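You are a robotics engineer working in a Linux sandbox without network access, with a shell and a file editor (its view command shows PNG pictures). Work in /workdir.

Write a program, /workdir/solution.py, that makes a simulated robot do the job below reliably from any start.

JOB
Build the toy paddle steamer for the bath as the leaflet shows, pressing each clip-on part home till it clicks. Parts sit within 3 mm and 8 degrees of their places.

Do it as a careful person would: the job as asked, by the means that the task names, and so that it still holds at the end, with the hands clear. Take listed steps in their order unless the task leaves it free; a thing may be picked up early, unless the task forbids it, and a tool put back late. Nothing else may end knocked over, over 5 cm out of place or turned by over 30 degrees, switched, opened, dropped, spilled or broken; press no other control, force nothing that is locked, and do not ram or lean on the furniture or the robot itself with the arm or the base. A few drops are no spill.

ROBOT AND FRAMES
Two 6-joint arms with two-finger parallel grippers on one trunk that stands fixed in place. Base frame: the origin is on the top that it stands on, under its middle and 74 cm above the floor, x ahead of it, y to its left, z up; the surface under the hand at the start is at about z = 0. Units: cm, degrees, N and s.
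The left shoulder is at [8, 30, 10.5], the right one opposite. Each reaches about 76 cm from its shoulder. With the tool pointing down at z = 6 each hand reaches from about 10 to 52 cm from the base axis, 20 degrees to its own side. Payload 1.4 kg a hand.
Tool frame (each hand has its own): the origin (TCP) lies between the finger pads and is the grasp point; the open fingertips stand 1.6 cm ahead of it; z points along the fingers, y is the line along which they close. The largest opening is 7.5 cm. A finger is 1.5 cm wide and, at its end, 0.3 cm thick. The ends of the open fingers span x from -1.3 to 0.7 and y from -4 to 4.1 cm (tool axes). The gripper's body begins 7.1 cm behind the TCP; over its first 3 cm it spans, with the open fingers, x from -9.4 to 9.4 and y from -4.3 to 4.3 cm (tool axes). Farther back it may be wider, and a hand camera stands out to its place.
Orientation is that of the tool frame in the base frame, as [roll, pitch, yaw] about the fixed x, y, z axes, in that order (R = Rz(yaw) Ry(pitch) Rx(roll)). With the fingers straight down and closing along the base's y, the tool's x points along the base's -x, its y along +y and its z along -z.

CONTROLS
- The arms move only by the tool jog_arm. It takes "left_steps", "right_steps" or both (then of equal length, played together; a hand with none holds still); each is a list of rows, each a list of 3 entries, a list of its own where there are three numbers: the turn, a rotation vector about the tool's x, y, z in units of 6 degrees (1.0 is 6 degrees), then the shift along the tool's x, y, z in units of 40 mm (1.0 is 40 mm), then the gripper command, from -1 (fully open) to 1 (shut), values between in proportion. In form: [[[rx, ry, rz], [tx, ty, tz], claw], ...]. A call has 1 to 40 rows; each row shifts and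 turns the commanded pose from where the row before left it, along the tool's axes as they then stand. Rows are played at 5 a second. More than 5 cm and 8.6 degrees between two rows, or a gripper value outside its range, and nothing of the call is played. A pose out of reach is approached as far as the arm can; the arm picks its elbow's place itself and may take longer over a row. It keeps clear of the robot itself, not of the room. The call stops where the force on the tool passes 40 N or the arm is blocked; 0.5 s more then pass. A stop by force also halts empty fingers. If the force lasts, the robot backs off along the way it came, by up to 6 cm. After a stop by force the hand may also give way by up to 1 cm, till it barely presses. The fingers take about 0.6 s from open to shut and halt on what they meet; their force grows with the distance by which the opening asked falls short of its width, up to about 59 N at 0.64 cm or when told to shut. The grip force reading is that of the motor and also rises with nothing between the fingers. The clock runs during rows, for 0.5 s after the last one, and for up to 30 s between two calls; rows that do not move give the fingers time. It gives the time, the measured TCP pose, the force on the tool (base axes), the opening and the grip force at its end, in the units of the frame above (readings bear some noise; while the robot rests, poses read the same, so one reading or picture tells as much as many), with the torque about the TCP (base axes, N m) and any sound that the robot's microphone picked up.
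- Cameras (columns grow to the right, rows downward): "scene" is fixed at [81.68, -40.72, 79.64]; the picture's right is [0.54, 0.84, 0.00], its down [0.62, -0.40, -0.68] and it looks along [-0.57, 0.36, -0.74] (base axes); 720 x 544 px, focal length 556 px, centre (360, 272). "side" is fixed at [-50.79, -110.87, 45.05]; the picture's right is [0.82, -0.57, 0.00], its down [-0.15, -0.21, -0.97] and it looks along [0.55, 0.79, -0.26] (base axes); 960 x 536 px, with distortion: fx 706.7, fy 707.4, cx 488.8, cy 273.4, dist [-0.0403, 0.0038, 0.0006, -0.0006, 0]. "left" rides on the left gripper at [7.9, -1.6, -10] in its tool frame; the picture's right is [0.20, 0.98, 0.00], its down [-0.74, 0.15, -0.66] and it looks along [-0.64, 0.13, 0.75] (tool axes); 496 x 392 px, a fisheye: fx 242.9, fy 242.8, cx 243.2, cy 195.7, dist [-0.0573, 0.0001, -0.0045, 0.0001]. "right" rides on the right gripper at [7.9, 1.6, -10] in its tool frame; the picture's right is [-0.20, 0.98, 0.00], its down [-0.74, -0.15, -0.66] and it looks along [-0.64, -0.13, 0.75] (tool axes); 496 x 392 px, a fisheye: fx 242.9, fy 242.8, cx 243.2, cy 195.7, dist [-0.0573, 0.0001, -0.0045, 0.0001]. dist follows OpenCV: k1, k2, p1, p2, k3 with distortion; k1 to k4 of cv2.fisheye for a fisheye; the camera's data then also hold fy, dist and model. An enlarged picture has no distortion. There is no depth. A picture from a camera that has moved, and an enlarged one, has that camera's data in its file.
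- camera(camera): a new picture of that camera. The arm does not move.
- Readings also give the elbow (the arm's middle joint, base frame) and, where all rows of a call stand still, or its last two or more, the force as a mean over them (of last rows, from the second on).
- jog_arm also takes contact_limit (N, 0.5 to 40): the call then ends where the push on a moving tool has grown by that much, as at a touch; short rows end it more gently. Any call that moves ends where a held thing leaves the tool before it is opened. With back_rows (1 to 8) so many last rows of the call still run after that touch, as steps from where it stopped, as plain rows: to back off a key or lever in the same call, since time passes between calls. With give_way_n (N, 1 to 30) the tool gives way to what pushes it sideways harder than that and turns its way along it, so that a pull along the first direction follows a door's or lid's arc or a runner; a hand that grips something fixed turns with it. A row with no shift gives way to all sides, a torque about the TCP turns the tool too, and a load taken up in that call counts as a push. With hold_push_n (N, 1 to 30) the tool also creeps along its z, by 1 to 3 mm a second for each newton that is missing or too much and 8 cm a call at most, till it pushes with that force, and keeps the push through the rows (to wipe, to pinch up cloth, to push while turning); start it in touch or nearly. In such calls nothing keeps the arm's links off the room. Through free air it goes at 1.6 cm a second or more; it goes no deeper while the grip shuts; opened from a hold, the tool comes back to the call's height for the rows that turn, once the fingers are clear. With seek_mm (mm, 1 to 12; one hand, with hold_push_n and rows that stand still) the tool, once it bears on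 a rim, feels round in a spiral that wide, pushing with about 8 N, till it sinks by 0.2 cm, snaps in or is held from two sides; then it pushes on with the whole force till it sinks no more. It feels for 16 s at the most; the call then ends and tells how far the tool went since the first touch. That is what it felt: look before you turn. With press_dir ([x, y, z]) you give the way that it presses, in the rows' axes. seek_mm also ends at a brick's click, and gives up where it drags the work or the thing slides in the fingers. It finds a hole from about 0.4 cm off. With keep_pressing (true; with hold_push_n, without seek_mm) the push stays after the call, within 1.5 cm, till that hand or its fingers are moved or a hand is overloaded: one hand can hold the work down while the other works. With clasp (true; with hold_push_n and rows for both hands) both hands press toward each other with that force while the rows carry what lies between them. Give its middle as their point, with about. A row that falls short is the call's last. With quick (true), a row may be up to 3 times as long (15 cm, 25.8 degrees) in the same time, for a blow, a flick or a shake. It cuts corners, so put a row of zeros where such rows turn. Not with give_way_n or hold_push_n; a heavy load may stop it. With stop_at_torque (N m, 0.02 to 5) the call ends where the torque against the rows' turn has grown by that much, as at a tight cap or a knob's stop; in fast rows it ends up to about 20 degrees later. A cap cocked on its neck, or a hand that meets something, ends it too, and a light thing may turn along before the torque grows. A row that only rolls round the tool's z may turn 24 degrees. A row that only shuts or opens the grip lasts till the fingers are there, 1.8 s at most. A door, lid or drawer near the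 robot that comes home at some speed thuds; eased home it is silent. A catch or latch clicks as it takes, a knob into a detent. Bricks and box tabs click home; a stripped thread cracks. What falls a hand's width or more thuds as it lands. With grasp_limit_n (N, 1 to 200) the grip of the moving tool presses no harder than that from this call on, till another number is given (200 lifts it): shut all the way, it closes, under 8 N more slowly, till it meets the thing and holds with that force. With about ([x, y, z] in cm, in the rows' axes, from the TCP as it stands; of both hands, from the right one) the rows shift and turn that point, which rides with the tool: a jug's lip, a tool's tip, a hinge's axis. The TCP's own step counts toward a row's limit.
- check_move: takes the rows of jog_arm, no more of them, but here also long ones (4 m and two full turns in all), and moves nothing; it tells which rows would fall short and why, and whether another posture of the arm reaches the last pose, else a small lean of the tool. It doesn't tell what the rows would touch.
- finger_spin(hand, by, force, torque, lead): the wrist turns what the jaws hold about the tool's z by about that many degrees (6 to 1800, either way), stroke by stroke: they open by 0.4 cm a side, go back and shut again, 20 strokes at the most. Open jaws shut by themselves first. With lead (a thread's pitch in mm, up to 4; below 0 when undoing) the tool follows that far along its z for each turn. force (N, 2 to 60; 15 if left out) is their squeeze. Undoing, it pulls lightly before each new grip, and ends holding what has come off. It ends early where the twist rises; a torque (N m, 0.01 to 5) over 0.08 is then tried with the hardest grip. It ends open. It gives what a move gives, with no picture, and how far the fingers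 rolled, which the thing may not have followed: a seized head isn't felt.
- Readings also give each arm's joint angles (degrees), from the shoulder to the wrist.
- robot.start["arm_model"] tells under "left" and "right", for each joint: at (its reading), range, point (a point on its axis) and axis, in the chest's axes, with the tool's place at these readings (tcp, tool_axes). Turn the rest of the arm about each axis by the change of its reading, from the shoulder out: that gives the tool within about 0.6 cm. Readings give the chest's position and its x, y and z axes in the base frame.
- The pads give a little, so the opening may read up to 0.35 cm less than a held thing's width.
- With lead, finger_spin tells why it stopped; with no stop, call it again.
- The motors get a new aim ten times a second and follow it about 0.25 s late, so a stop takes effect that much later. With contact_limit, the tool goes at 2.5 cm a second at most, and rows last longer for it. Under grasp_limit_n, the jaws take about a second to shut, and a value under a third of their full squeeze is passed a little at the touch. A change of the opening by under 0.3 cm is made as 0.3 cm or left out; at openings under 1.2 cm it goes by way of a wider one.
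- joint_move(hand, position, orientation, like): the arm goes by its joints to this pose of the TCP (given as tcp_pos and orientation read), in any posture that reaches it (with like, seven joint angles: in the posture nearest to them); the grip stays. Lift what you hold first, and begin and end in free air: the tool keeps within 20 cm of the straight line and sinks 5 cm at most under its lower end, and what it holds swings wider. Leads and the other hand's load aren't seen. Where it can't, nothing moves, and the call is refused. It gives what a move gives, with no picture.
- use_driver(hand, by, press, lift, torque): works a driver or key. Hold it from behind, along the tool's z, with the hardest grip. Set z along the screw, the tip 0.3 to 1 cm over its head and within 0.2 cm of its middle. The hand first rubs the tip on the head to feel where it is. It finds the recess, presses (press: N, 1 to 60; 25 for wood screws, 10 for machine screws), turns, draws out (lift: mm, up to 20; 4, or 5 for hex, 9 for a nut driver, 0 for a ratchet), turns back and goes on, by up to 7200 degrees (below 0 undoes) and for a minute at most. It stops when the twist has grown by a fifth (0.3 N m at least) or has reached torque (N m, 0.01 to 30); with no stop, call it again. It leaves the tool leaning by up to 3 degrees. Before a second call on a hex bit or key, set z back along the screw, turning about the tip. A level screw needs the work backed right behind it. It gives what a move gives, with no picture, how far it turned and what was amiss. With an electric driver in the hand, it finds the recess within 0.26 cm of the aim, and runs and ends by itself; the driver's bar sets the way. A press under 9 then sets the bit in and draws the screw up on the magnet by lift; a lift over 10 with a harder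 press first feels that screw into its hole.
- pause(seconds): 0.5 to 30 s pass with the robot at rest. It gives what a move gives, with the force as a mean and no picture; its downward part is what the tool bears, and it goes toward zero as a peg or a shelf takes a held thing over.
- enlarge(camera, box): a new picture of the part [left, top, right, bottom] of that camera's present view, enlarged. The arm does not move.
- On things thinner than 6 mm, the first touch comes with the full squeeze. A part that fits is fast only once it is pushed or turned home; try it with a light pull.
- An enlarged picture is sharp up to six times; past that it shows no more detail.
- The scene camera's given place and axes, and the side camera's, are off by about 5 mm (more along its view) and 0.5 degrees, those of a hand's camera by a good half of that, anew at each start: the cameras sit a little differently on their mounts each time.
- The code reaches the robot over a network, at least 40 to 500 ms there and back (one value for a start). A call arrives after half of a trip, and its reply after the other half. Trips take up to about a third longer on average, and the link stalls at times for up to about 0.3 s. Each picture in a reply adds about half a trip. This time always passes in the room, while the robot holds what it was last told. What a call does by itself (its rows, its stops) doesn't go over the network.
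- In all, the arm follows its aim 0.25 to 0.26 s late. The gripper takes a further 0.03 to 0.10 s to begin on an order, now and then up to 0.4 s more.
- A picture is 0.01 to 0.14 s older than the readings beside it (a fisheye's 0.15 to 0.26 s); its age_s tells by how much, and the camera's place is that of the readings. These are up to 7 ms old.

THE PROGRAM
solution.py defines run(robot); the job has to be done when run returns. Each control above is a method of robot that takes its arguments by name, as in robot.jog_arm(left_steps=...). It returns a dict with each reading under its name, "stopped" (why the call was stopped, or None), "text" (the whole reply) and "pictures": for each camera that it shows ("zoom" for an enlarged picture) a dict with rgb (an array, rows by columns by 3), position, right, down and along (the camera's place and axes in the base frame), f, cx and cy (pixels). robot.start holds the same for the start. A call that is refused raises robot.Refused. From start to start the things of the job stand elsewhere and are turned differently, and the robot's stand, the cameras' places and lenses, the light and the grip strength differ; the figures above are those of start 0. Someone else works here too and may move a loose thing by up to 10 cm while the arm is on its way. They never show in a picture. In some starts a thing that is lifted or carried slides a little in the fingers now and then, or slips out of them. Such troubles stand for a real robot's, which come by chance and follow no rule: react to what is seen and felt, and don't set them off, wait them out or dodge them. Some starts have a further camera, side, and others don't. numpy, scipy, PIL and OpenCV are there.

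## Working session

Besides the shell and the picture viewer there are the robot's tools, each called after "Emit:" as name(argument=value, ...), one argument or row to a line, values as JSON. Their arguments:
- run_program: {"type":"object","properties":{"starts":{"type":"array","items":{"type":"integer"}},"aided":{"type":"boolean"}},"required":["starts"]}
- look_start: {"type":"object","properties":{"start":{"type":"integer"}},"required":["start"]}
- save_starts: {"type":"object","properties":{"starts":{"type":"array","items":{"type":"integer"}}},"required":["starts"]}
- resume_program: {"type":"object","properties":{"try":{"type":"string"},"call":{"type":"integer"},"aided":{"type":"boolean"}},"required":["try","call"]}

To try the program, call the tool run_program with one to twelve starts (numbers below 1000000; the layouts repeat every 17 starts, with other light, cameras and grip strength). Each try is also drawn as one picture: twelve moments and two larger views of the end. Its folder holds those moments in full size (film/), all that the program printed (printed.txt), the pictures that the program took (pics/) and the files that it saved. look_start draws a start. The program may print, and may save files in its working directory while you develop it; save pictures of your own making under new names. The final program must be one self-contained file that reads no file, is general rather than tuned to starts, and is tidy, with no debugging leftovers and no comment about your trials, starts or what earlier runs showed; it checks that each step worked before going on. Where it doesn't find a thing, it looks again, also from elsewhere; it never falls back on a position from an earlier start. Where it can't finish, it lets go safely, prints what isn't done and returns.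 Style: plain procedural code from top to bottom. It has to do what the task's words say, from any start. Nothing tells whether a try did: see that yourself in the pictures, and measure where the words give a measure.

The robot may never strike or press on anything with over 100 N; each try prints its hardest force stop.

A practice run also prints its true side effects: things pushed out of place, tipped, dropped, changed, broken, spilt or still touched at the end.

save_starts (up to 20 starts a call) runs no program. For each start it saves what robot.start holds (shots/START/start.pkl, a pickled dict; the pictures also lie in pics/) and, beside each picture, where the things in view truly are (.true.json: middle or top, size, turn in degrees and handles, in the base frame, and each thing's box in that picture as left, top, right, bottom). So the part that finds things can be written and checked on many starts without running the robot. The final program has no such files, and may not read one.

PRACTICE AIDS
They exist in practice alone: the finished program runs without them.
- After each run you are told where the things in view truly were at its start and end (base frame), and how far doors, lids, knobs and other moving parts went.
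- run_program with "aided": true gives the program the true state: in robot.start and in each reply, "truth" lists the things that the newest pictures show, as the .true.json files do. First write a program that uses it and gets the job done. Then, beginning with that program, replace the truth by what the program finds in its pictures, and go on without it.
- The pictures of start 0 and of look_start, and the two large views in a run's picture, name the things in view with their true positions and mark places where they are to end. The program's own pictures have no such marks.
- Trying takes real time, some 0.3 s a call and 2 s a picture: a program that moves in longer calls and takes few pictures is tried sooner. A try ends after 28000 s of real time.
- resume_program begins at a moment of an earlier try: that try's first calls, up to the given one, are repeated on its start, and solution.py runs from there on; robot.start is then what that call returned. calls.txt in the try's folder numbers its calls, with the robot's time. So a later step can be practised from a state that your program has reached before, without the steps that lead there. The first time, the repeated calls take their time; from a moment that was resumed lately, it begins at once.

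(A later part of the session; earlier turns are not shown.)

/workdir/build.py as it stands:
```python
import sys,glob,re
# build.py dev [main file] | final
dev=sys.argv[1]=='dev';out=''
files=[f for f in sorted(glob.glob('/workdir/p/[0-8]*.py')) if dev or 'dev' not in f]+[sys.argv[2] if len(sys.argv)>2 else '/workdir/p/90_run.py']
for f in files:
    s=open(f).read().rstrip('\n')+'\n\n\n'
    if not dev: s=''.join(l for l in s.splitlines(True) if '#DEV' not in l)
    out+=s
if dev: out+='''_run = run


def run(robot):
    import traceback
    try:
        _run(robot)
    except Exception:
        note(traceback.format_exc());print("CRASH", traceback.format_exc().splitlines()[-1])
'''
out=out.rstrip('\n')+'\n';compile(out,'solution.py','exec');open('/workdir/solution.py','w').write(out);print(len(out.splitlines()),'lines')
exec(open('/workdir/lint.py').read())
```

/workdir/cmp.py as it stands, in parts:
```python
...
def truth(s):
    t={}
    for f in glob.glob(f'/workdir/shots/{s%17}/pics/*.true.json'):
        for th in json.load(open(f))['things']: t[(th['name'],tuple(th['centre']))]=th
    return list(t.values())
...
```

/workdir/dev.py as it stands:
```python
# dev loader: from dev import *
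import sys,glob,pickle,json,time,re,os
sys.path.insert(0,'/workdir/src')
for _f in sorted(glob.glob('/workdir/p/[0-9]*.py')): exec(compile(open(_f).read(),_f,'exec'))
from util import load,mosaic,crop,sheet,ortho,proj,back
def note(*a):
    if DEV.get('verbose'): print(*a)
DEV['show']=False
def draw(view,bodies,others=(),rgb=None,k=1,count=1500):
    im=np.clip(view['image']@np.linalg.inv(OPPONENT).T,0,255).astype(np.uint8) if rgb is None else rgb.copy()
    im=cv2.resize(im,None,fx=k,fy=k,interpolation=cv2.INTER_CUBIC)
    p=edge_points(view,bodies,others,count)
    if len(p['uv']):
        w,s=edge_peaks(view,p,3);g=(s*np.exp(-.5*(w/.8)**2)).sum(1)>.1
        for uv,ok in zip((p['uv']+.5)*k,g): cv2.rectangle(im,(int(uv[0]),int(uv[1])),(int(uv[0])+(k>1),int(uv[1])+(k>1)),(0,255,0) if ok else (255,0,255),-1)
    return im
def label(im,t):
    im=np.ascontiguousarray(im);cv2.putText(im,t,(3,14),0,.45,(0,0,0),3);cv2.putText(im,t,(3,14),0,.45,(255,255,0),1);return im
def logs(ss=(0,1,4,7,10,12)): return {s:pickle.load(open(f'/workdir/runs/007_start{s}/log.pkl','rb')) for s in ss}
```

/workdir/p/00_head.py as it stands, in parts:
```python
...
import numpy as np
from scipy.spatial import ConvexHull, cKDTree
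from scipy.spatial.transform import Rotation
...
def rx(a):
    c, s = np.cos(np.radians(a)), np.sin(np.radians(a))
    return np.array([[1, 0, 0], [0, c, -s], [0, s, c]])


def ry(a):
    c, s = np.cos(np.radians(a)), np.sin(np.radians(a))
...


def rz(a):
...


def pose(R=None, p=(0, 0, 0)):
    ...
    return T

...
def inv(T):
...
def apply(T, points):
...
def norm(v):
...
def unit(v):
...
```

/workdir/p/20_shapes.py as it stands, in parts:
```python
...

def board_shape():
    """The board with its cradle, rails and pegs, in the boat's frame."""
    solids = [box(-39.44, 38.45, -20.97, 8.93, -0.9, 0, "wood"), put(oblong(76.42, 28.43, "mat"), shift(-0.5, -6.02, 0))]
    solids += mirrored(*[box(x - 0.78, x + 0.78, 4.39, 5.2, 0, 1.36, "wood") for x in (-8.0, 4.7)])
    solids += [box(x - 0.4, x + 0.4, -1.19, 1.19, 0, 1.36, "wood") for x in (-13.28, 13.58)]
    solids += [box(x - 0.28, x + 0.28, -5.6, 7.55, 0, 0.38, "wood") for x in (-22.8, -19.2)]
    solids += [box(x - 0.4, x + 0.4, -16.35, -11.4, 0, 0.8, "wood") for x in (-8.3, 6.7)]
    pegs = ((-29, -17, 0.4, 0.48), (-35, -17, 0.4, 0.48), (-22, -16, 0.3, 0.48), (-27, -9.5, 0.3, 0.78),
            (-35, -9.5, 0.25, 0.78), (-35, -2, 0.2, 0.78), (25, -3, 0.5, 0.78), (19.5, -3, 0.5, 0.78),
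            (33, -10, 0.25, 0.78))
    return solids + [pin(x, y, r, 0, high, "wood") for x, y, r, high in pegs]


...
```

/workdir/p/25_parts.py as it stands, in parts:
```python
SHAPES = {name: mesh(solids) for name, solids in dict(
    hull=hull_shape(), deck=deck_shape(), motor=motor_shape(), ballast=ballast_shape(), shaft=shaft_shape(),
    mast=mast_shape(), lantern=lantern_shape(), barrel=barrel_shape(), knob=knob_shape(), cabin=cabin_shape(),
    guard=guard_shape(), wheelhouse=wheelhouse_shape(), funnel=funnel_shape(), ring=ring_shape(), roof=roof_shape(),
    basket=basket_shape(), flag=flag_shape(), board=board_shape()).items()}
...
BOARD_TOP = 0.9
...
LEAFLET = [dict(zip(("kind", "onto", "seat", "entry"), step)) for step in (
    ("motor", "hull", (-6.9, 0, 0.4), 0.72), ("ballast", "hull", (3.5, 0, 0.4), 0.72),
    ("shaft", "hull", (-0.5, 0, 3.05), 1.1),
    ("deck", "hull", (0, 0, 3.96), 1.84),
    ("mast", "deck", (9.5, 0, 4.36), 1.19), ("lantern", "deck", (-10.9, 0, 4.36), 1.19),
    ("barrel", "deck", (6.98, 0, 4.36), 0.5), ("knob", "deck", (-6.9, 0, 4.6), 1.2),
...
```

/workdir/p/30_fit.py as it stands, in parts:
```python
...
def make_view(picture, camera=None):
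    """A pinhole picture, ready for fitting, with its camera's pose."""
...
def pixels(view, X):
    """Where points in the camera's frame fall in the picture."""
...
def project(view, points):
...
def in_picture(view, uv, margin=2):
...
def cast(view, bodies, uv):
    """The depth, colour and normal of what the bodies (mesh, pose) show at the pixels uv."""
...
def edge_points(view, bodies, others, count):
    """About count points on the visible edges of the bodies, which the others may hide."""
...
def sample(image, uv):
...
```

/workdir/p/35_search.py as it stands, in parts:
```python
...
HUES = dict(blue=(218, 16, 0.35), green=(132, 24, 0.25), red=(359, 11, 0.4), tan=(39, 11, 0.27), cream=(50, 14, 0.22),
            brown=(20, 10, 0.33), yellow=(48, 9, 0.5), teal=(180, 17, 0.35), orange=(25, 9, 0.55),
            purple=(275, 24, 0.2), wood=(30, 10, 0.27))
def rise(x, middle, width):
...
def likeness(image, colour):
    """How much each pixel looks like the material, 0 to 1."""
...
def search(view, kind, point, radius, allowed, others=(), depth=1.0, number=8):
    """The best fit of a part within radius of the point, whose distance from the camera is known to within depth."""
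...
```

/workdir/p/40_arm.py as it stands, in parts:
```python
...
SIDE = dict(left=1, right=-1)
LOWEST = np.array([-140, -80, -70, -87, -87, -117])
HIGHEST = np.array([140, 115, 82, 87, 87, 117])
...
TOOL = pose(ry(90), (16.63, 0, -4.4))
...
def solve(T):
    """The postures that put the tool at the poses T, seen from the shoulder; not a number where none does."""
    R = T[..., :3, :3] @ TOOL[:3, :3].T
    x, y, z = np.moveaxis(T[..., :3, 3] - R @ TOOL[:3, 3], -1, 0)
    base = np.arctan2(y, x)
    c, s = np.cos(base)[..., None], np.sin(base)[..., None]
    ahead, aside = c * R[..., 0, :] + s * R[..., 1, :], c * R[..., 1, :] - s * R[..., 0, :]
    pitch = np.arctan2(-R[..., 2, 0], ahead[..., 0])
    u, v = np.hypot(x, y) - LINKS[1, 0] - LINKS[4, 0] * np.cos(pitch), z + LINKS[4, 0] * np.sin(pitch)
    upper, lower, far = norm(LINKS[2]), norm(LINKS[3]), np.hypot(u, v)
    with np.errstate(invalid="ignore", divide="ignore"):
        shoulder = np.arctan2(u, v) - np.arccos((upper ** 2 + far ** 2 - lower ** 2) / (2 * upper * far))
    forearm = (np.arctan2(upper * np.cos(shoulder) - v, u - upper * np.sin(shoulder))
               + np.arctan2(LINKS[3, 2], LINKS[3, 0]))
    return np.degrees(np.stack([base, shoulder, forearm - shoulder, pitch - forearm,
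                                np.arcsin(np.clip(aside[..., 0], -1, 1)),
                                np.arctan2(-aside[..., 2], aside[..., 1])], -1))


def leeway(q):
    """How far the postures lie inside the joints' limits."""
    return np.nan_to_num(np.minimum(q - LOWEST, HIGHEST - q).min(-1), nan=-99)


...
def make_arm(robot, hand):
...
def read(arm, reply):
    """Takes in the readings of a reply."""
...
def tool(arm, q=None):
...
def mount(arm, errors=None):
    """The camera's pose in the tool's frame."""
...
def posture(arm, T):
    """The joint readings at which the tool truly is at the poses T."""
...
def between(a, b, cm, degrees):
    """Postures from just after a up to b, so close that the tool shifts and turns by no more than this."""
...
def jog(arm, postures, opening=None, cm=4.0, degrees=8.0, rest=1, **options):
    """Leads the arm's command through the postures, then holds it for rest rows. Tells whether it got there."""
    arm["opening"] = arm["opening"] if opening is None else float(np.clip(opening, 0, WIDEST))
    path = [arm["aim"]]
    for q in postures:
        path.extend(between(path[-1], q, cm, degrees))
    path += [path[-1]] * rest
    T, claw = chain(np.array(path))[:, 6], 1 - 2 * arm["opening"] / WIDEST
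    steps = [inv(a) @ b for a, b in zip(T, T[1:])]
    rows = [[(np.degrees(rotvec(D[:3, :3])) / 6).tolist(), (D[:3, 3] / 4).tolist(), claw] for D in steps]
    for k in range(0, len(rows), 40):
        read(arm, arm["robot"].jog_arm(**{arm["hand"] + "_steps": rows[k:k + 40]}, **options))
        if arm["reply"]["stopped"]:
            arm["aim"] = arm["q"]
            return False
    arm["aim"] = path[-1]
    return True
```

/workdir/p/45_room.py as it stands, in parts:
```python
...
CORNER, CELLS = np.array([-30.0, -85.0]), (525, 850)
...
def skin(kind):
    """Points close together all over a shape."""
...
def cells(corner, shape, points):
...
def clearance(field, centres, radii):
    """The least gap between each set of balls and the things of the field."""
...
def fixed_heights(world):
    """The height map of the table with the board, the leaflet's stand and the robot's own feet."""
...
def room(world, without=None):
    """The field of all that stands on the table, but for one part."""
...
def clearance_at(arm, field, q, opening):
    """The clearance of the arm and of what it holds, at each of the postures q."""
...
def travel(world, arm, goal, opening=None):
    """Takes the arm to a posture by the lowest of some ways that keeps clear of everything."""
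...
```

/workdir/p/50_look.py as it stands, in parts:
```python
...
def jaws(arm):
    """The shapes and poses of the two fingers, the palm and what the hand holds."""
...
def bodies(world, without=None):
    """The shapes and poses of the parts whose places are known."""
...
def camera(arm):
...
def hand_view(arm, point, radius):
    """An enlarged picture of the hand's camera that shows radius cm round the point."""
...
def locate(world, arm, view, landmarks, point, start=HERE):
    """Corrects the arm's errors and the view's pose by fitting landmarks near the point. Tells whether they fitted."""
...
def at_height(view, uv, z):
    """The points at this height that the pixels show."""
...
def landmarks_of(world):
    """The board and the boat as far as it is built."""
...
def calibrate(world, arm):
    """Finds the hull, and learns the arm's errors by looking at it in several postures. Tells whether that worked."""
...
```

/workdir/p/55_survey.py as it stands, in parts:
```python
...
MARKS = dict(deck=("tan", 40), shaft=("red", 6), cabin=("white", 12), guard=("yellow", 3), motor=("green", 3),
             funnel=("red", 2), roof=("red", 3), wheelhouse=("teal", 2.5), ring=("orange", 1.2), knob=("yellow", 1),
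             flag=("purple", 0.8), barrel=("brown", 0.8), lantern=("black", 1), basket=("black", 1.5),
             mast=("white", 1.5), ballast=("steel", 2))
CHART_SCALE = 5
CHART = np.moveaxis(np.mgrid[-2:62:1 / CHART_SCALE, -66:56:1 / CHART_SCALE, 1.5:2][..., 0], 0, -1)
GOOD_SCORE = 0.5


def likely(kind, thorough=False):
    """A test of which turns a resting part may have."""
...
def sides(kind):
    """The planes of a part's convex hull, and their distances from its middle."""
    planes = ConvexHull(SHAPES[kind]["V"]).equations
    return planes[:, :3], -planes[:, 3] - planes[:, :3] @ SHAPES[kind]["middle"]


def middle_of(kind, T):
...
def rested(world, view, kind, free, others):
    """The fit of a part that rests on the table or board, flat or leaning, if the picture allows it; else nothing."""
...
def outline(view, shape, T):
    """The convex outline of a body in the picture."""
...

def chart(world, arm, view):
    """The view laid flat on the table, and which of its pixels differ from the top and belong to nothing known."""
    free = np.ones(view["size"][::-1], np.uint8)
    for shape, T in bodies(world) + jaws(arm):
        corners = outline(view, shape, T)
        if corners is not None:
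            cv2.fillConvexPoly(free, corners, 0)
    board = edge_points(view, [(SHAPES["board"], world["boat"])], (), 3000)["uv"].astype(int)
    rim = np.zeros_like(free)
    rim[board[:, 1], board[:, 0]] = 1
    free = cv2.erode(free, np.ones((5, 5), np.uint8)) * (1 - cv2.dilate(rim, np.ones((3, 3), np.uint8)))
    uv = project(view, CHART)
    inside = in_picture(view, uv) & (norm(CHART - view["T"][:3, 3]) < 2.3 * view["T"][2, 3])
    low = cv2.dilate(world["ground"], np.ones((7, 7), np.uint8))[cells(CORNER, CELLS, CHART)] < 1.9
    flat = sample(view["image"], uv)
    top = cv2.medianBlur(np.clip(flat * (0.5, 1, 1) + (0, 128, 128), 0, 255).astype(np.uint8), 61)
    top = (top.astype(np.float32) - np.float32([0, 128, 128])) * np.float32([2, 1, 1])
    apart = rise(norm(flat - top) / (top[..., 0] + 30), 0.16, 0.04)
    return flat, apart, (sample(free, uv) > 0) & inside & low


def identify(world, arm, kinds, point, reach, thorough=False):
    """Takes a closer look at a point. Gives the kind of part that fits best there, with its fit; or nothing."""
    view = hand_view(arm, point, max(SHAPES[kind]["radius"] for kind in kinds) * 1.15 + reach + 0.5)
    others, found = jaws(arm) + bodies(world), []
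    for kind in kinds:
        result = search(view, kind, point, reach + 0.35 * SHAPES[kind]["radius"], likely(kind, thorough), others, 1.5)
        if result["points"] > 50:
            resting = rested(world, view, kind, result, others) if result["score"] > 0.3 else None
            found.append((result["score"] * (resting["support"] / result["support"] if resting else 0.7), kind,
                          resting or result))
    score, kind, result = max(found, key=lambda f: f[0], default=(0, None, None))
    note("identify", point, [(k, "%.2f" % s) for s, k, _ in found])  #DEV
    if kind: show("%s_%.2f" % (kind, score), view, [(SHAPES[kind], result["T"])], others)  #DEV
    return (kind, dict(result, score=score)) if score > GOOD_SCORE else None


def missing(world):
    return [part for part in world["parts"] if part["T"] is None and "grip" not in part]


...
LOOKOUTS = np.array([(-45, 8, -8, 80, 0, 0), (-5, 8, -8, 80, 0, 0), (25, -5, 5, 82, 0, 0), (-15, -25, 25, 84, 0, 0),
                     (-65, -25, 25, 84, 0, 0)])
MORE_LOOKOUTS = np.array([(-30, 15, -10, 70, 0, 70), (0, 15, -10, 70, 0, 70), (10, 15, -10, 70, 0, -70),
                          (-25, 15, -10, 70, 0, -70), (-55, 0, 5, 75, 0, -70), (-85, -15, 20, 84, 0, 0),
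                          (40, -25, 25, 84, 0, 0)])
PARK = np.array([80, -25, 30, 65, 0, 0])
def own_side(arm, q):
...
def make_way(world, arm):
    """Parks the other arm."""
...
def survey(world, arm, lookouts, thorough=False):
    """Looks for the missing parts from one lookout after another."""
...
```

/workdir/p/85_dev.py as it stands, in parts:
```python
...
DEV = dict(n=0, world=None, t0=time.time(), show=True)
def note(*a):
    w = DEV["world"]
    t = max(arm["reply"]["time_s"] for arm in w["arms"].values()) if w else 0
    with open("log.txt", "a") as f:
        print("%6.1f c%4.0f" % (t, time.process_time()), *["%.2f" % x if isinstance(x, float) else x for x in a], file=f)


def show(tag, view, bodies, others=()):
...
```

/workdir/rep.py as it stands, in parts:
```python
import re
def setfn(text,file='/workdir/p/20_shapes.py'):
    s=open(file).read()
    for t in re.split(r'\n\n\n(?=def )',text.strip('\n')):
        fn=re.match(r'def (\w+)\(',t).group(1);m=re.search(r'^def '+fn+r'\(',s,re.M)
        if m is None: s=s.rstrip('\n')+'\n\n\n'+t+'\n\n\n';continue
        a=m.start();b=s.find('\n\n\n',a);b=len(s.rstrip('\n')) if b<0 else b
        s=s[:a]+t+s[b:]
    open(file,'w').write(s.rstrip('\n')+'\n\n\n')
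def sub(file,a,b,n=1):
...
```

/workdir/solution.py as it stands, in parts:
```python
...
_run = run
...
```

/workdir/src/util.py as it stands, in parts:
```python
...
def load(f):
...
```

```bash
cd /workdir; for s in 4 9; do grep -nE -A3 "candidate mast" runs/016_start$s/log.txt | grep -E "candidate mast|identify|pic" | cut -c1-150; done; ls runs/016_start9/d | head -70 | tr '\n' ' '
```

```text
82:  23.4 c   9 candidate mast area 5.7
84-  23.4 c   9 identify [20.2 22.8  1.5] [('mast', '0.40')]
85-  23.4 c   9    pic 23 mast_0.40
86:  23.4 c   9 candidate mast area 5.0
87-  23.4 c   9 identify [ 20.4 -15.4   1.5] [('mast', '0.22')]
88-  23.4 c   9    pic 24 mast_0.22
89:  23.4 c   9 candidate mast area 3.2
90-  23.4 c   9 identify [ 48.4 -28.8   1.5] [('mast', '0.27')]
91-  23.4 c   9    pic 25 mast_0.27
106:  37.6 c  10 candidate mast area 3.9
107-  37.6 c  10 identify [23.6 30.2  1.5] [('mast', '0.25')]
108-  37.6 c  10    pic 29 mast_0.25
109:  37.6 c  10 candidate mast area 3.6
110-  37.6 c  11 identify [52.  -8.   1.5] [('mast', '0.40')]
111-  37.6 c  11    pic 30 mast_0.40
112:  37.6 c  11 candidate mast area 3.1
113-  37.6 c  11 identify [24.2 55.8  1.5] [('mast', '0.37')]
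114-  37.6 c  11    pic 31 mast_0.37
121:  42.0 c  11 candidate mast area 5.5
122-  42.0 c  11 identify [19.8 23.2  1.5] []
123:  42.0 c  11 candidate mast area 3.6
124-  42.0 c  12 identify [48.  24.2  1.5] [('mast', '0.20')]
125-  42.0 c  12    pic 34 mast_0.20
126:  42.0 c  12 candidate mast area 3.4
127-  42.0 c  12 identify [23.6 31.   1.5] [('mast', '0.24')]
128-  42.0 c  12    pic 35 mast_0.24
136:  46.2 c  12 candidate mast area 6.4
137-  46.2 c  12 identify [ 19.8 -14.2   1.5] [('mast', '0.26')]
138-  46.2 c  12    pic 38 mast_0.26
139:  46.2 c  12 candidate mast area 6.0
140-  46.2 c  13 identify [37.6 18.6  1.5] [('mast', '0.18')]
141-  46.2 c  13    pic 39 mast_0.18
142:  46.2 c  13 candidate mast area 2.3
143-  46.2 c  13 identify [12.  55.8  1.5] [('mast', '0.26')]
144-  46.2 c  13    pic 40 mast_0.26
151:  51.1 c  13 candidate mast area 5.5
152-  51.1 c  13 identify [-2.  27.   1.5] []
153:  51.1 c  13 candidate mast area 5.0
154-  51.1 c  14 identify [ 19.6 -13.4   1.5] []
155:  51.1 c  14 candidate mast area 5.0
157-  51.1 c  14 identify [50.2 24.6  1.5] [('mast', '0.33')]
158-  51.1 c  14    pic 43 mast_0.33
200:  77.9 c  16 candidate mast area 7.4
203-  77.9 c  16 identify [ 20.6 -16.6   1.5] [('mast', '0.54')]
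101:  25.2 c   9 candidate mast area 5.1
103-  25.2 c   9 identify [56.6 24.6  1.5] [('mast', '0.36')]
104-  25.2 c   9    pic 26 mast_0.36
105:  25.2 c   9 candidate mast area 4.0
107-  25.2 c   9 identify [ 44.8 -31.8   1.5] [('mast', '0.45')]
108-  25.2 c   9    pic 27 mast_0.45
109:  25.2 c  10 candidate mast area 3.5
110-  25.2 c  10 identify [ 30.8 -20.6   1.5] [('mast', '0.19')]
111-  25.2 c  10    pic 28 mast_0.19
135:  44.1 c  11 candidate mast area 5.1
137-  44.1 c  12 identify [29.6 55.8  1.5] [('mast', '0.38')]
138-  44.1 c  12    pic 35 mast_0.38
139:  44.1 c  12 candidate mast area 4.5
141-  44.1 c  12 identify [24.2 55.8  1.5] [('mast', '0.36')]
142-  44.1 c  12    pic 36 mast_0.36
143:  44.1 c  12 candidate mast area 4.3
144-  44.1 c  12 identify [ 50.4 -19.    1.5] [('mast', '0.46')]
145-  44.1 c  12    pic 37 mast_0.46
153:  51.0 c  12 candidate mast area 4.2
155-  51.0 c  13 identify [21.4 26.   1.5] [('mast', '0.60')]
156-  51.0 c  13    pic 40 mast_0.60
001_mount.jpg 002_hull.jpg 003_locate.jpg 004_locate.jpg 005_locate.jpg 006_locate.jpg 007_locate.jpg 008_locate.jpg 009_deck_0.73.jpg 010_shaft_0.65.jpg 011_mast_0.49.jpg 012_mast_0.41.jpg 013_guard_0.57.jpg 014_guard_0.69.jpg 015_motor_0.69.jpg 016_funnel_0.47.jpg 017_funnel_0.63.jpg 018_ring_0.77.jpg 019_ring_0.35.jpg 020_knob_0.72.jpg 021_flag_0.65.jpg 022_barrel_0.65.jpg 023_basket_0.70.jpg 024_lantern_0.31.jpg 025_lantern_0.28.jpg 026_mast_0.36.jpg 027_mast_0.45.jpg 028_mast_0.19.jpg 029_ballast_0.55.jpg 030_locate.jpg 031_mast_0.38.jpg 032_cabin_0.32.jpg 033_mast_0.34.jpg 034_lantern_0.60.jpg 035_mast_0.38.jpg 036_mast_0.36.jpg 037_mast_0.46.jpg 038_locate.jpg 039_mast_0.29.jpg 040_mast_0.60.jpg 041_locate.jpg 042_cabin_0.36.jpg 043_roof_0.45.jpg 044_roof_0.34.jpg 045_roof_0.55.jpg 046_ring_0.59.jpg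 047_locate.jpg 048_cabin_0.21.jpg 049_mount.jpg 050_hull.jpg 051_locate.jpg 052_locate.jpg 053_locate.jpg 054_locate.jpg 055_locate.jpg 056_locate.jpg 057_cabin_0.71.jpg 058_funnel_0.34.jpg 059_funnel_0.72.jpg 060_wheelhouse_0.63.jpg 061_locate.jpg 062_refit_motor.jpg 063_refit_motor.jpg 064_refit_motor.jpg 065_refit_motor.jpg 066_locate.jpg 067_refit_motor.jpg 068_locate.jpg 069_locate.jpg 070_locate.jpg 
```

```bash
cd /workdir; python pics.py 016_start9 8 11 27 37 40 43 44 45 016_start4 23 25 30 43 -c 4 -s 400
```

```text
(no output)
```

View /workdir/v/s.jpg

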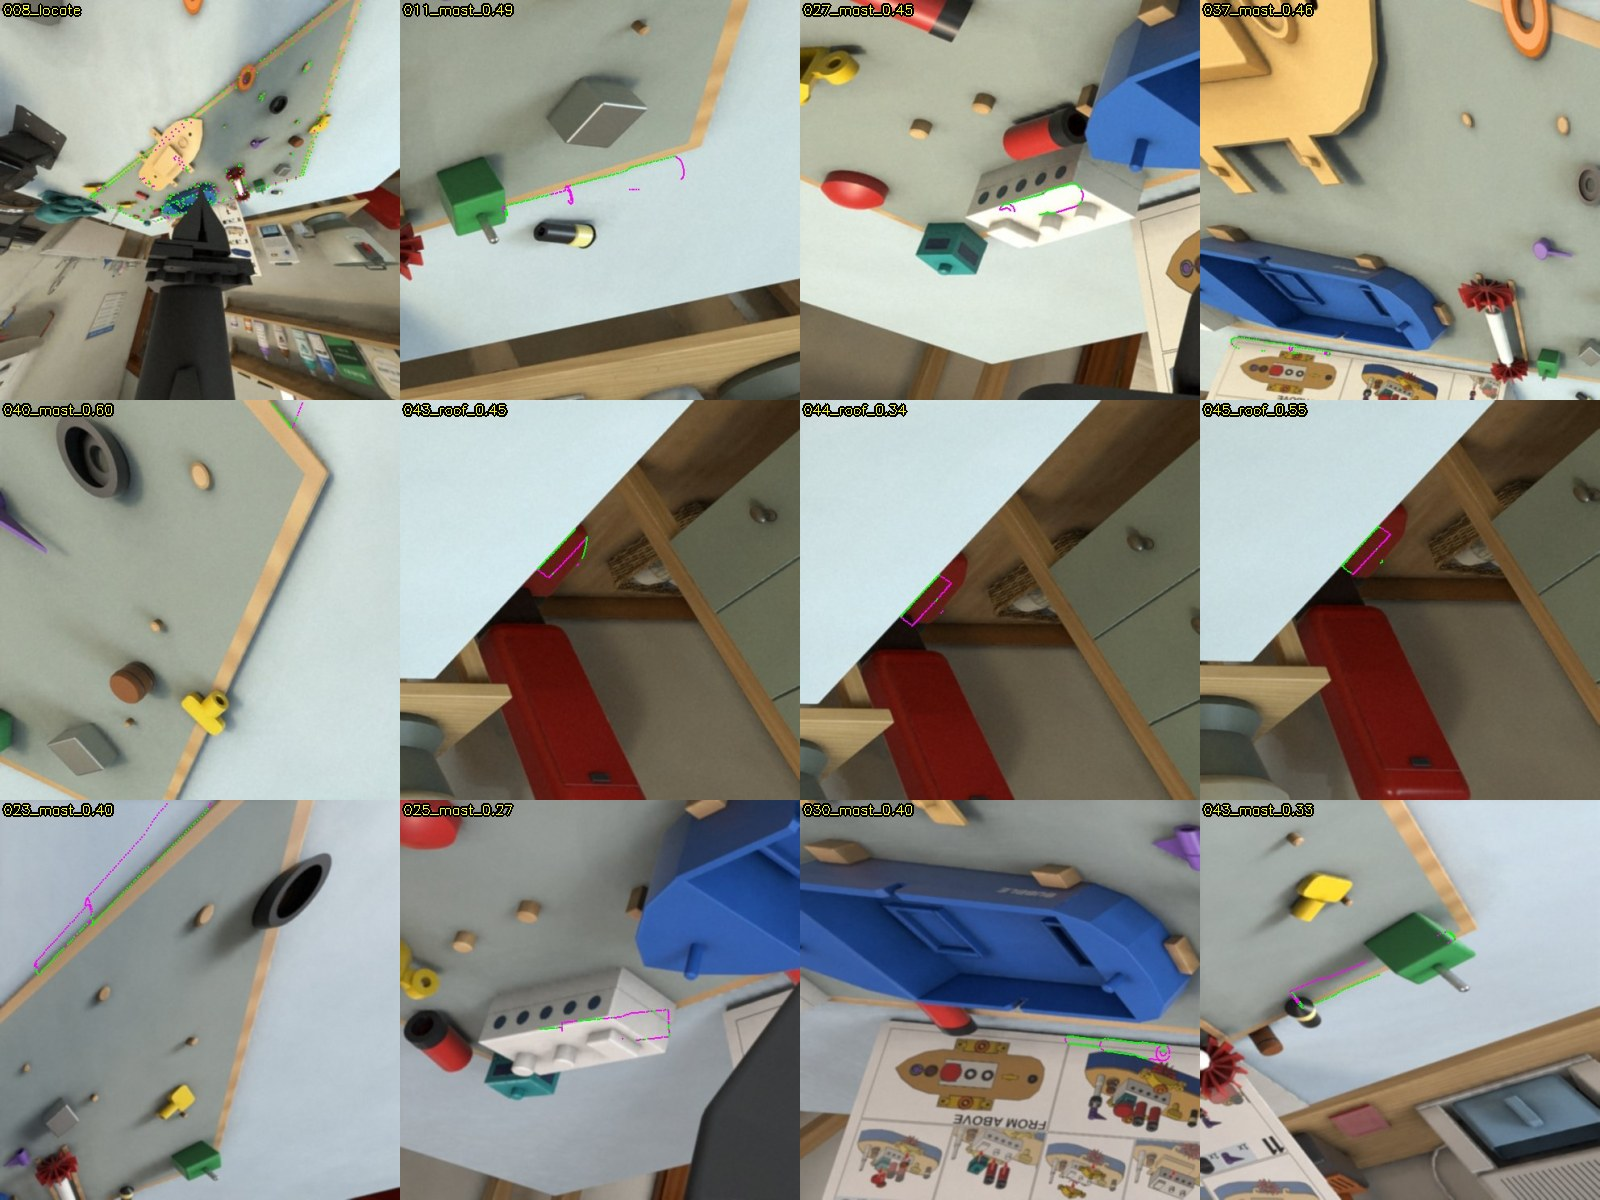

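```bash
cd /workdir; cat > t15.py <<'E'
from dev import *
ims=[]
for s in range(17):
    st=pickle.load(open(f'shots/{s}/start.pkl','rb'))
    v=make_view(st['pictures']['scene'])
    G=np.moveaxis(np.mgrid[62:4:-1/6.5,-62:50:1/6.5,0.9:1][...,0],0,-1)[::-1]
    im=sample(st['pictures']['scene']['rgb'],project(v,G))
    ims.append(label(im,str(s)))
ims.append(0*ims[0])
cv2.imwrite('v/s.jpg',np.vstack([np.hstack(ims[i:i+3]) for i in range(0,18,3)])[:,:,::-1],[1,90])
E
python t15.py
```

```text
(no output)
```

View /workdir/v/s.jpg

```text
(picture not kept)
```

```bash
cd /workdir
cat > e1.py <<'E'
from rep import *
F='/workdir/p/55_survey.py'
sub('p/55_survey.py','GOOD_SCORE = 0.5\n','FAINT, GOOD, SURE = 0.33, 0.5, 0.6\n')
sub('p/65_hold.py','GOOD_SCORE','GOOD')
sub('p/55_survey.py','''CHART = np.moveaxis(np.mgrid[-2:62:1 / CHART_SCALE, -66:56:1 / CHART_SCALE, 1.5:2][..., 0], 0, -1)''',
'''CHART = np.moveaxis(np.mgrid[-54:54:1 / CHART_SCALE, -41:19:1 / CHART_SCALE, 0.6:1][..., 0], 0, -1)''')
setfn('''
def chart(world, arm, view):
    """The view laid flat on the table, and which of its pixels differ from the top and belong to nothing known."""
    free, places = np.ones(view["size"][::-1], np.uint8), apply(world["boat"], CHART)
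    for shape, T in bodies(world) + jaws(arm):
        corners = outline(view, shape, T)
        if corners is not None:
            cv2.fillConvexPoly(free, corners, 0)
    board = edge_points(view, [(SHAPES["board"], world["boat"])], (), 3000)["uv"].astype(int)
    rim = np.zeros_like(free)
    rim[board[:, 1], board[:, 0]] = 1
    free = cv2.erode(free, np.ones((5, 5), np.uint8)) * (1 - cv2.dilate(rim, np.ones((3, 3), np.uint8)))
    uv = project(view, places)
    inside = in_picture(view, uv) & (norm(places - view["T"][:3, 3]) < 2.3 * view["T"][2, 3])
    low = cv2.dilate(world["ground"], np.ones((7, 7), np.uint8))[cells(CORNER, CELLS, places)] < 1.9
    flat = sample(view["image"], uv)
    top = cv2.medianBlur(np.clip(flat * (0.5, 1, 1) + (0, 128, 128), 0, 255).astype(np.uint8), 61)
    top = (top.astype(np.float32) - np.float32([0, 128, 128])) * np.float32([2, 1, 1])
    apart = rise(norm(flat - top) / (top[..., 0] + 30), 0.16, 0.04)
    return flat, apart, (sample(free, uv) > 0) & inside & low


def shown(view, kind, T, others):
    """The share of a part that is in the picture and not hidden by the others."""
    X = apply(inv(view["T"]) @ T, skin(kind)[:100])
    return (in_picture(view, pixels(view, X)) & (cast(view, others, pixels(view, X))[0] > X[:, 2])).mean()


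def identify(world, arm, kinds, point, reach, thorough=False):
    """Takes a closer look at a point. Gives the score, kind and pose of the part that fits best there."""
    view = hand_view(arm, point, max(SHAPES[kind]["radius"] for kind in kinds) * 1.15 + reach + 0.5)
    others, found = jaws(arm) + bodies(world), [(0, kinds[0], None)]
    for kind in kinds:
        result = search(view, kind, point, reach + 0.35 * SHAPES[kind]["radius"], likely(kind, thorough), others, 1.5)
        if result["points"] > 50 and result["score"] > 0.3:
            resting = rested(world, view, kind, result, others)
            score = result["score"] * (resting["support"] / result["support"] if resting else 0.8)
            T = (resting or result)["T"]
            found.append((score * min(shown(view, kind, T, others) / 0.7, 1), kind, T))
    score, kind, T = max(found, key=lambda f: f[0])  #DEV
    note("identify", point, [(k, "%.2f" % s) for s, k, _ in found[1:]])  #DEV
    if score > FAINT: show("%s_%.2f" % (kind, score), view, [(SHAPES[kind], T)], others)  #DEV
    return max(found, key=lambda f: f[0])


def missing(world, kind=None):
    return [part for part in world["parts"]
            if part["T"] is None and "grip" not in part and kind in (None, part["kind"])]


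def blurred(image, cm):
    small = cv2.resize(image.astype(np.float32), None, fx=0.5, fy=0.5, interpolation=cv2.INTER_AREA)
    return cv2.resize(cv2.GaussianBlur(small, (0, 0), cm * CHART_SCALE / 2), image.shape[::-1])


def scan(world, arm, thorough=False):
    """Looks for the missing parts in all that the hand's camera sees from where it is. Doubtful finds become leads."""
    view, places = hand_view(arm, apply(camera(arm), [0, -4, 30]), 60), apply(world["boat"], CHART)
    locate(world, arm, view, landmarks_of(world), at_height(view, view["size"] * (0.5, 0.3), 1))
    tried = {colour: np.zeros(CHART.shape[:2], bool) for colour, _ in MARKS.values()}
    flat, apart, free = chart(world, arm, view)
    for kind, (colour, least) in MARKS.items():
        radius = SHAPES[kind]["radius"]
        for _ in range(3 * (thorough or kind != "mast")):
            if not missing(world, kind):
                break
            like = likeness(flat, colour)
            share = blurred(like * (free & ~tried[colour]) * (1 if kind == "deck" else apart), 0.55 * radius)
            if colour in HUES and kind != "deck":
                share -= np.maximum(blurred(like * free, 1.5 * radius) - 0.15, 0)
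            point = places[np.unravel_index(share.argmax(), share.shape)]
            if share.max() * 2 * np.pi * (0.55 * radius) ** 2 < 0.6 * least:
                break
            kinds = sorted({part["kind"] for part in missing(world) if MARKS[part["kind"]][0] == colour
                            and SHAPES[part["kind"]]["radius"] <= radius + 0.7})
            points = [point] + [at_height(view, project(view, point), BOARD_TOP + radius)] * (kind == "mast")
            note("candidate", kind, "share %.2f" % share.max())  #DEV
            score, found, T = max((identify(world, arm, kinds, p, 0.8 + 0.15 * radius, thorough) for p in points),
                                  key=lambda f: f[0])
            if score > SURE:
                missing(world, found)[0]["T"] = T
                flat, apart, free = chart(world, arm, view)
            else:
                tried[colour] |= norm(places - point) < min(radius, 2.0)
                if score > FAINT:
                    world["leads"].append((score, found, middle_of(found, T)))
''',F)
setfn('''
def view_from_above(world, point, size, choice=0):
    """Takes a hand to where its camera has a clear view of a thing of this size at the point. Gives that arm.

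    Each higher choice is a view from another side.
    """
    field, options = room(world), []
    for arm in world["arms"].values():
        turns = [(lean, sway, roll) for lean in (5, 15, 30, 45) for sway in (-25, 0, 25) for roll in range(-100, 101, 50)]
        q = np.array([gaze(arm, point, far + size, *turn, 20) for turn in turns for far in (20, 25, 30)])
        q = q[(leeway(q) > 3) & (tool(arm, q)[:, 2, 3] > 13)]
        for posture_, gap in zip(q, clearance_at(arm, field, q, 0) if len(q) else ()):
            eye = (tool(arm, posture_) @ mount(arm))[:3, 3]
            line = point + np.linspace(size + 0.5, 14, 15)[:, None] * unit(eye - point)
            if gap > 2:
                price = (0.1 * norm(eye - point) + 3 * abs(unit(eye - point)[2] - 0.8)
                         + 2 * max(1.5 - clearance(field, line, 0), 0))
                options.append([price, unit(eye - point), arm, posture_])
    for _ in range(choice):
        taken = min(options, key=lambda option: option[0])[1]
        for option in options:
            option[0] += 3 * np.exp(-(norm(option[1] - taken) / 0.5) ** 2)
    _, _, arm, q = min(options, key=lambda option: option[0])
    make_way(world, arm)
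    travel(world, arm, q, 0)
    locate(world, arm, hand_view(arm, point, 40), landmarks_of(world), point)
    return arm


def follow_leads(world):
    """Takes a close look at each doubtful find, the likeliest first."""
    leads, world["leads"], seen = sorted(world["leads"], key=lambda lead: -lead[0]), [], []
    for score, kind, point in leads:
        known = [middle_of(part["kind"], part["T"]) for part in world["parts"] if part["T"] is not None]
        near = [p for k, p in seen if k == kind]
        if missing(world, kind) and len(near) < 4 and norm(np.array(known + near) - point).min() > 1.5:
            note("lead", kind, score, point)  #DEV
            seen.append((kind, point))
            kinds = sorted({part["kind"] for part in missing(world) if MARKS[part["kind"]][0] == MARKS[kind][0]
                            and abs(SHAPES[part["kind"]]["radius"] - SHAPES[kind]["radius"]) < 1.5})
            for choice in range(2):
                arm = view_from_above(world, point, SHAPES[kind]["radius"], choice)
                score, found, T = identify(world, arm, kinds, point, 1.2, True)
                if score > GOOD + 0.05 * (choice == 0):
                    missing(world, found)[0]["T"] = T
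                if not FAINT < score <= GOOD + 0.05:
                    break


def set_up(robot, world):
    """Learns where the hands, the boat and the parts are. Tells whether the hands and the boat are known."""
    world.update(robot=robot, arms={hand: make_arm(robot, hand) for hand in SIDE}, parts=[], boat=None, leads=[])
    left, right = world["arms"].values()
    jog(right, [np.array([0, 0, 5, 70, 0, 0]), own_side(right, PARK)])
    jog(left, [np.array([0, 0, 5, 70, 0, 0])])
    if not calibrate(world, left):
        return False
    world["parts"] += [dict(kind=step["kind"], T=None, seated=False, failed={}) for step in LEAFLET]
    survey(world, left, LOOKOUTS)
    make_way(world, right)
    if not calibrate(world, right):
        return False
    world["ground"] = fixed_heights(world)
    world["leads"].append((SURE, "mast", apply(world["boat"], MAST_PEG + SHAPES["mast"]["middle"])))
    survey(world, right, LOOKOUTS)
    follow_leads(world)
    for arm in (right, left):
        survey(world, arm, MORE_LOOKOUTS, True)
        follow_leads(world)
    return True
''',F)
s=open(F).read()
# order: put new helpers before their users
def cut(name):
    global s
    a=s.index('def '+name+'(');b=s.index('\n\n\n',a)+3;t=s[a:b];s=s[:a]+s[b:];return t
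for n,before in (('shown','identify'),('blurred','scan'),('view_from_above','set_up'),('follow_leads','set_up')):
    t=cut(n);a=s.index('def '+before+'(');s=s[:a]+t+s[a:]
open(F,'w').write(s)
sub('p/20_shapes.py','''def board_shape():''','''MAST_PEG = (33, -10, 0)


def board_shape():''')
sub('p/20_shapes.py','(33, -10, 0.25, 0.78))','(*MAST_PEG[:2], 0.25, 0.78))')
setfn('''
def gaze(arm, point, distance, lean, sway=0, roll=0, aside=0):
    """The posture at which the camera looks at the point from this far, or by some degrees past the fingers."""
    outward = np.degrees(np.arctan2(*(point - arm["shoulder"][:3, 3])[1::-1]))
    R = rz(outward) @ ry(90 - lean) @ rz(sway) @ rx(roll) @ TOOL[:3, :3]
    return posture(arm, pose(R, point - R @ apply(mount(arm), rx(aside) @ [0, 0, distance])))
''','/workdir/p/50_look.py')
sub('p/40_arm.py','''    with np.errstate(invalid="ignore", divide="ignore"):
        shoulder = np.arctan2(u, v) - np.arccos((upper ** 2 + far ** 2 - lower ** 2) / (2 * upper * far))
''','''    shoulder = np.arctan2(u, v) - np.arccos(np.clip((upper ** 2 + far ** 2 - lower ** 2) / (2 * upper * far), -1, 1))
''')
sub('p/40_arm.py','seen from the shoulder; not a number where none does.','seen from the shoulder; they pass a limit where none does.')
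sub('p/40_arm.py','return np.nan_to_num(np.minimum(q - LOWEST, HIGHEST - q).min(-1), nan=-99)','return np.minimum(q - LOWEST, HIGHEST - q).min(-1)')
sub('p/40_arm.py','path.extend(between(path[-1], q, cm, degrees))','path.extend(between(path[-1], np.clip(q, LOWEST - 1, HIGHEST + 1), cm, degrees))')
sub('p/00_head.py','ConvexHull, cKDTree','ConvexHull')
E
python e1.py
cat >> p/85_dev.py <<'E'


class Spy:
    """Logs what is unusual in the replies and keeps the truth."""
    KNOWN = ("tcp_pos", "orientation", "wrist_", "finger_gap", "gripper_force", "joint", "elbow", "chest", "time_s")

    def __init__(self, robot):
        self.robot, self.start, self.Refused, self.n = robot, robot.start, robot.Refused, 0

    def __getattr__(self, name):
        def call(**k):
            r = getattr(self.robot, name)(**k)
            self.n += 1; DEV["call"] = self.n
            if "truth" in r: DEV["truth"] = r["truth"]
            odd = [l[:200] for l in r["text"].splitlines() if l.strip() and not any(x in l for x in self.KNOWN) and not l.startswith(("truth", "picture"))]
            keys = [x for x in r if x not in ("stopped", "text", "pictures", "truth") and not any(y in x for y in self.KNOWN)]
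            if name == "enlarge" and DEV.setdefault("zoomlines", len(odd)) == len(odd) and DEV.get("zoomsaid"): odd = []
            if name == "enlarge": DEV["zoomsaid"] = True
            if odd or keys or r["stopped"]: note("ODD", name, self.n, odd, keys, r["stopped"])
            return r
        return call
E
python - <<'E'
from rep import *
sub('build.py','        _run(robot)','        _run(Spy(robot))')
sub('p/85_dev.py','print("%6.1f c%4.0f" % (t, time.process_time())','print("%6.1f #%d c%.0f" % (t, DEV.get("call", 0), time.process_time())')
E
python build.py dev x/e3.py
```

```text
1954 lines
unused ['save', 'json', 'plan_move', 'set_down', 'sys', 'fit_on']
```

Emit:
run_program(
  starts=[4],
)

```text
start 4: the program ran to its end; ended at 81 s after 75 calls; force stops 0; side effects: none; picture: runs/017_start4/film.png
truly, at the start (base frame, cm): ballast weight middle [32.5, 15.8, 2.1], turned 106.0 degrees; clockwork motor middle [47.3, 28.6, 3.6], turned 102.0 degrees; paddle shaft middle [43.4, 13.4, 3.5], turned -90.0 degrees; boat deck middle [28.6, -7.5, 2.5], turned -90.0 degrees; life ring middle [16.5, 7.7, 0.4], turned 96.0 degrees; life ring middle [10.0, 16.0, 0.4], turned 135.0 degrees; cargo barrel middle [52.5, 17.4, 1.3], turned -107.0 degrees; lookout basket middle [27.3, 31.3, 1.7], turned 3.0 degrees; winding knob middle [38.3, 26.5, 1.5], turned -157.0 degrees; boat cabin middle [47.6, -33.1, 2.9], turned 79.0 degrees; paddle guard middle [36.3, -36.2, 2.1], turned 179.0 degrees; boat funnel middle [50.0, -18.0, 1.9], turned 164.0 degrees; paddle guard middle [17.1, -19.4, 1.2], turned 140.0 degrees; boat funnel middle [45.2, -43.7, 1.9], turned -33.0 degrees; wheelhouse middle [50.6, -42.6, 2.4], turned 161.0 degrees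; wheelhouse roof middle [31.9, -24.6, 1.7], turned 23.0 degrees
truly, at the end (base frame, cm): ballast weight middle [32.5, 15.8, 2.1], turned 106.0 degrees; clockwork motor middle [47.3, 28.6, 3.6], turned 102.0 degrees; paddle shaft middle [43.4, 13.4, 3.5], turned -90.0 degrees; boat deck middle [28.6, -7.5, 2.5], turned -90.0 degrees; life ring middle [16.5, 7.7, 0.4], turned 96.0 degrees; life ring middle [10.0, 16.0, 0.4], turned 135.0 degrees; cargo barrel middle [52.5, 17.4, 1.3], turned -107.0 degrees; lookout basket middle [27.3, 31.3, 1.7], turned 3.0 degrees; winding knob middle [38.3, 26.5, 1.5], turned -157.0 degrees; boat cabin middle [47.6, -33.1, 2.9], turned 79.0 degrees; paddle guard middle [36.3, -36.2, 2.1], turned 179.0 degrees; boat funnel middle [50.0, -18.0, 1.9], turned 164.0 degrees; paddle guard middle [17.1, -19.4, 1.2], turned 140.0 degrees; boat funnel middle [45.2, -43.7, 1.9], turned -33.0 degrees; wheelhouse middle [50.6, -42.6, 2.4], turned 161.0 degrees; wheelhouse roof middle [31.9, -24.6, 1.7], turned 23.0 degrees
missing []
```

```bash
cd /workdir; python cmp.py runs/017_start4 | cut -c1-110; grep -E "ODD|lead|identify" runs/017_start4/log.txt | cut -c1-220 | head -60
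```

```text
runs/017_start4 boat [42.85 -7.16  0.9 ] -88.46705815707142
   motor      [46.83 28.73  3.6 ] tilt   0 off [-0.47  0.13  0.  ] tilt 0
   ballast    [32.13 15.99  2.34] tilt  93 off [-0.37  0.19  0.24] tilt 0
   shaft      [43.42 13.55  3.56] tilt 178 off [0.02 0.15 0.06] tilt 3
   deck       [29.33 -7.89  2.48] tilt   0 off [ 0.73 -0.39 -0.02] tilt 0
   mast       [ 49.23 -33.37   2.27] tilt  81
   lantern    [50.07 21.4   1.71] tilt  86
   barrel     [51.12 17.63  2.19] tilt   0 off [-1.38  0.23  0.89] tilt 0
   knob       [37.93 26.4   1.49] tilt 103 off [-0.37 -0.1  -0.01] tilt 101
   cabin      [ 48.66 -32.78   2.9 ] tilt   0 off [ 1.06  0.32 -0.  ] tilt 0
   guard      [ 18.1  -20.04   1.15] tilt  90 off [ 1.   -0.64 -0.05] tilt 90
   guard      [ 37.94 -36.69   2.05] tilt  90 off [ 1.64 -0.49 -0.05] tilt 90
   wheelhouse [ 51.98 -41.71   2.4 ] tilt   0 off [ 1.38  0.89 -0.  ] tilt 0
   funnel     [ 46.69 -43.     1.93] tilt  89 off [1.49 0.7  0.03] tilt 89
   funnel     [ 50.7  -17.49   1.89] tilt  89 off [ 0.7   0.51 -0.01] tilt 89
   ring       [16.79  7.13  0.39] tilt   0 off [ 0.29 -0.57 -0.01] tilt 0
   ring       [ 9.8  15.48  0.39] tilt 180 off [-0.2  -0.52 -0.01] tilt 0
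   roof       [ 33.15 -25.04   1.65] tilt   0 off [ 1.25 -0.44 -0.05] tilt 0
   basket     [26.8  30.84  1.65] tilt   0 off [-0.5  -0.46 -0.05] tilt 0
   flag       [35.27  9.03  1.35] tilt  90
   7.2 #4 c0 ODD enlarge 4 ['1.27 times; it has an f, cx and cy of its own'] ['1.27 times; it has an f, cx and cy of its own'] None
   7.2 #5 c0 ODD enlarge 5 [] ['0.48 times; it has an f, cx and cy of its own'] None
   7.2 #6 c0 ODD enlarge 6 [] ['1.29 times; it has an f, cx and cy of its own'] None
  10.2 #8 c1 ODD enlarge 8 [] ['1.36 times; it has an f, cx and cy of its own'] None
  13.3 #10 c2 ODD enlarge 10 [] ['1.26 times; it has an f, cx and cy of its own'] None
  17.9 #12 c2 ODD enlarge 12 [] ['1.26 times; it has an f, cx and cy of its own'] None
  21.0 #14 c2 ODD enlarge 14 [] ['1.14 times; it has an f, cx and cy of its own'] None
  23.2 #16 c2 ODD enlarge 16 [] ['0.48 times; it has an f, cx and cy of its own'] None
  23.2 #17 c2 ODD enlarge 17 [] ['0.79 times; it has an f, cx and cy of its own'] None
  23.2 #17 c3 identify [29.25 -7.12  1.5 ] [('deck', '0.71')]
  23.2 #18 c3 ODD enlarge 18 [] ['3.18 times; it has an f, cx and cy of its own'] None
  23.2 #18 c3 identify [ 32.91 -24.43   1.5 ] [('funnel', '0.27'), ('roof', '0.85')]
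  23.2 #19 c3 ODD enlarge 19 [] ['2.03 times; it has an f, cx and cy of its own'] None
  23.2 #19 c4 identify [39.69 13.76  1.5 ] [('funnel', '0.36'), ('shaft', '0.74')]
  23.2 #20 c4 ODD enlarge 20 [] ['1.77 times; it has an f, cx and cy of its own'] None
  23.2 #20 c4 identify [48.4 24.8  1.5] [('mast', '0.40')]
  23.2 #21 c4 ODD enlarge 21 [] ['1.79 times; it has an f, cx and cy of its own'] None
  23.2 #21 c5 identify [ 17.18 -19.85   1.5 ] [('guard', '0.78'), ('knob', '0.42')]
  23.2 #22 c5 ODD enlarge 22 [] ['3.55 times; it has an f, cx and cy of its own'] None
  23.2 #22 c6 identify [ 36.84 -36.73   1.5 ] [('guard', '0.75'), ('knob', '0.40')]
  23.2 #23 c6 ODD enlarge 23 [] ['0.99 times; it has an f, cx and cy of its own'] None
  23.2 #23 c6 identify [47.48 29.38  1.5 ] [('motor', '0.71')]
  23.2 #24 c6 ODD enlarge 24 [] ['2.74 times; it has an f, cx and cy of its own'] None
  23.2 #24 c6 identify [16.65  7.54  1.5 ] [('ring', '0.73')]
  23.2 #25 c6 ODD enlarge 25 [] ['1.12 times; it has an f, cx and cy of its own'] None
  23.2 #25 c6 identify [37.74 26.91  1.5 ] [('knob', '0.66')]
  23.2 #26 c7 ODD enlarge 26 [] ['4.68 times; it has an f, cx and cy of its own'] None
  23.2 #26 c7 identify [35.19 10.04  1.5 ] [('flag', '0.72')]
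  23.2 #27 c7 ODD enlarge 27 [] ['3.63 times; it has an f, cx and cy of its own'] None
  23.2 #27 c7 identify [52.18 18.1   1.5 ] [('barrel', '0.61')]
  23.2 #28 c7 ODD enlarge 28 [] ['1.33 times; it has an f, cx and cy of its own'] None
  23.2 #28 c8 identify [26.82 31.22  1.5 ] [('basket', '0.61'), ('lantern', '0.29')]
  23.2 #29 c8 ODD enlarge 29 [] ['3.55 times; it has an f, cx and cy of its own'] None
  23.2 #29 c8 identify [31.87 14.35  1.5 ] []
  23.2 #30 c8 ODD enlarge 30 [] ['3.00 times; it has an f, cx and cy of its own'] None
  23.2 #30 c8 identify [48.49 21.4   1.5 ] [('lantern', '0.67')]
  23.2 #31 c8 ODD enlarge 31 [] ['3.72 times; it has an f, cx and cy of its own'] None
  23.2 #31 c8 identify [32.09 13.76  1.5 ] [('ballast', '0.58')]
  23.2 #32 c8 ODD enlarge 32 [] ['2.32 times; it has an f, cx and cy of its own'] None
  23.2 #32 c8 identify [46.99 24.96  1.5 ] [('ballast', '0.43')]
  23.2 #33 c9 ODD enlarge 33 [] ['2.18 times; it has an f, cx and cy of its own'] None
  23.2 #33 c9 identify [20.03 23.04  1.5 ] []
  36.1 #35 c9 ODD enlarge 35 [] ['0.48 times; it has an f, cx and cy of its own'] None
  36.1 #36 c9 ODD enlarge 36 [] ['1.02 times; it has an f, cx and cy of its own'] None
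  36.1 #36 c9 identify [32.45 15.17  1.5 ] [('mast', '0.41')]
  36.1 #37 c9 ODD enlarge 37 [] ['3.91 times; it has an f, cx and cy of its own'] None
  36.1 #37 c9 identify [51.19 25.07  1.5 ] [('mast', '0.31')]
  36.1 #38 c9 ODD enlarge 38 [] ['0.93 times; it has an f, cx and cy of its own'] None
  36.1 #38 c10 identify [ 52.36 -18.71   1.5 ] [('funnel', '0.42')]
  36.1 #39 c10 ODD enlarge 39 [] ['2.13 times; it has an f, cx and cy of its own'] None
  36.1 #39 c10 identify [32.24 15.56  1.5 ] [('ballast', '0.65')]
  40.3 #41 c10 ODD enlarge 41 [] ['0.48 times; it has an f, cx and cy of its own'] None
  42.8 #43 c10 ODD enlarge 43 [] ['0.48 times; it has an f, cx and cy of its own'] None
  42.8 #44 c10 ODD enlarge 44 [] ['2.10 times; it has an f, cx and cy of its own'] None
  42.8 #44 c10 identify [ 9.82 15.96  1.5 ] [('ring', '0.68')]
  46.3 #46 c10 ODD enlarge 46 [] ['0.48 times; it has an f, cx and cy of its own'] None
  56.3 #49 c11 ODD enlarge 49 [] ['1.26 times; it has an f, cx and cy of its own'] None
  56.3 #50 c11 ODD enlarge 50 [] ['0.48 times; it has an f, cx and cy of its own'] None
  56.3 #51 c11 ODD enlarge 51 [] ['0.48 times; it has an f, cx and cy of its own'] None
  58.6 #53 c11 ODD enlarge 53 [] ['1.34 times; it has an f, cx and cy of its own'] None
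```

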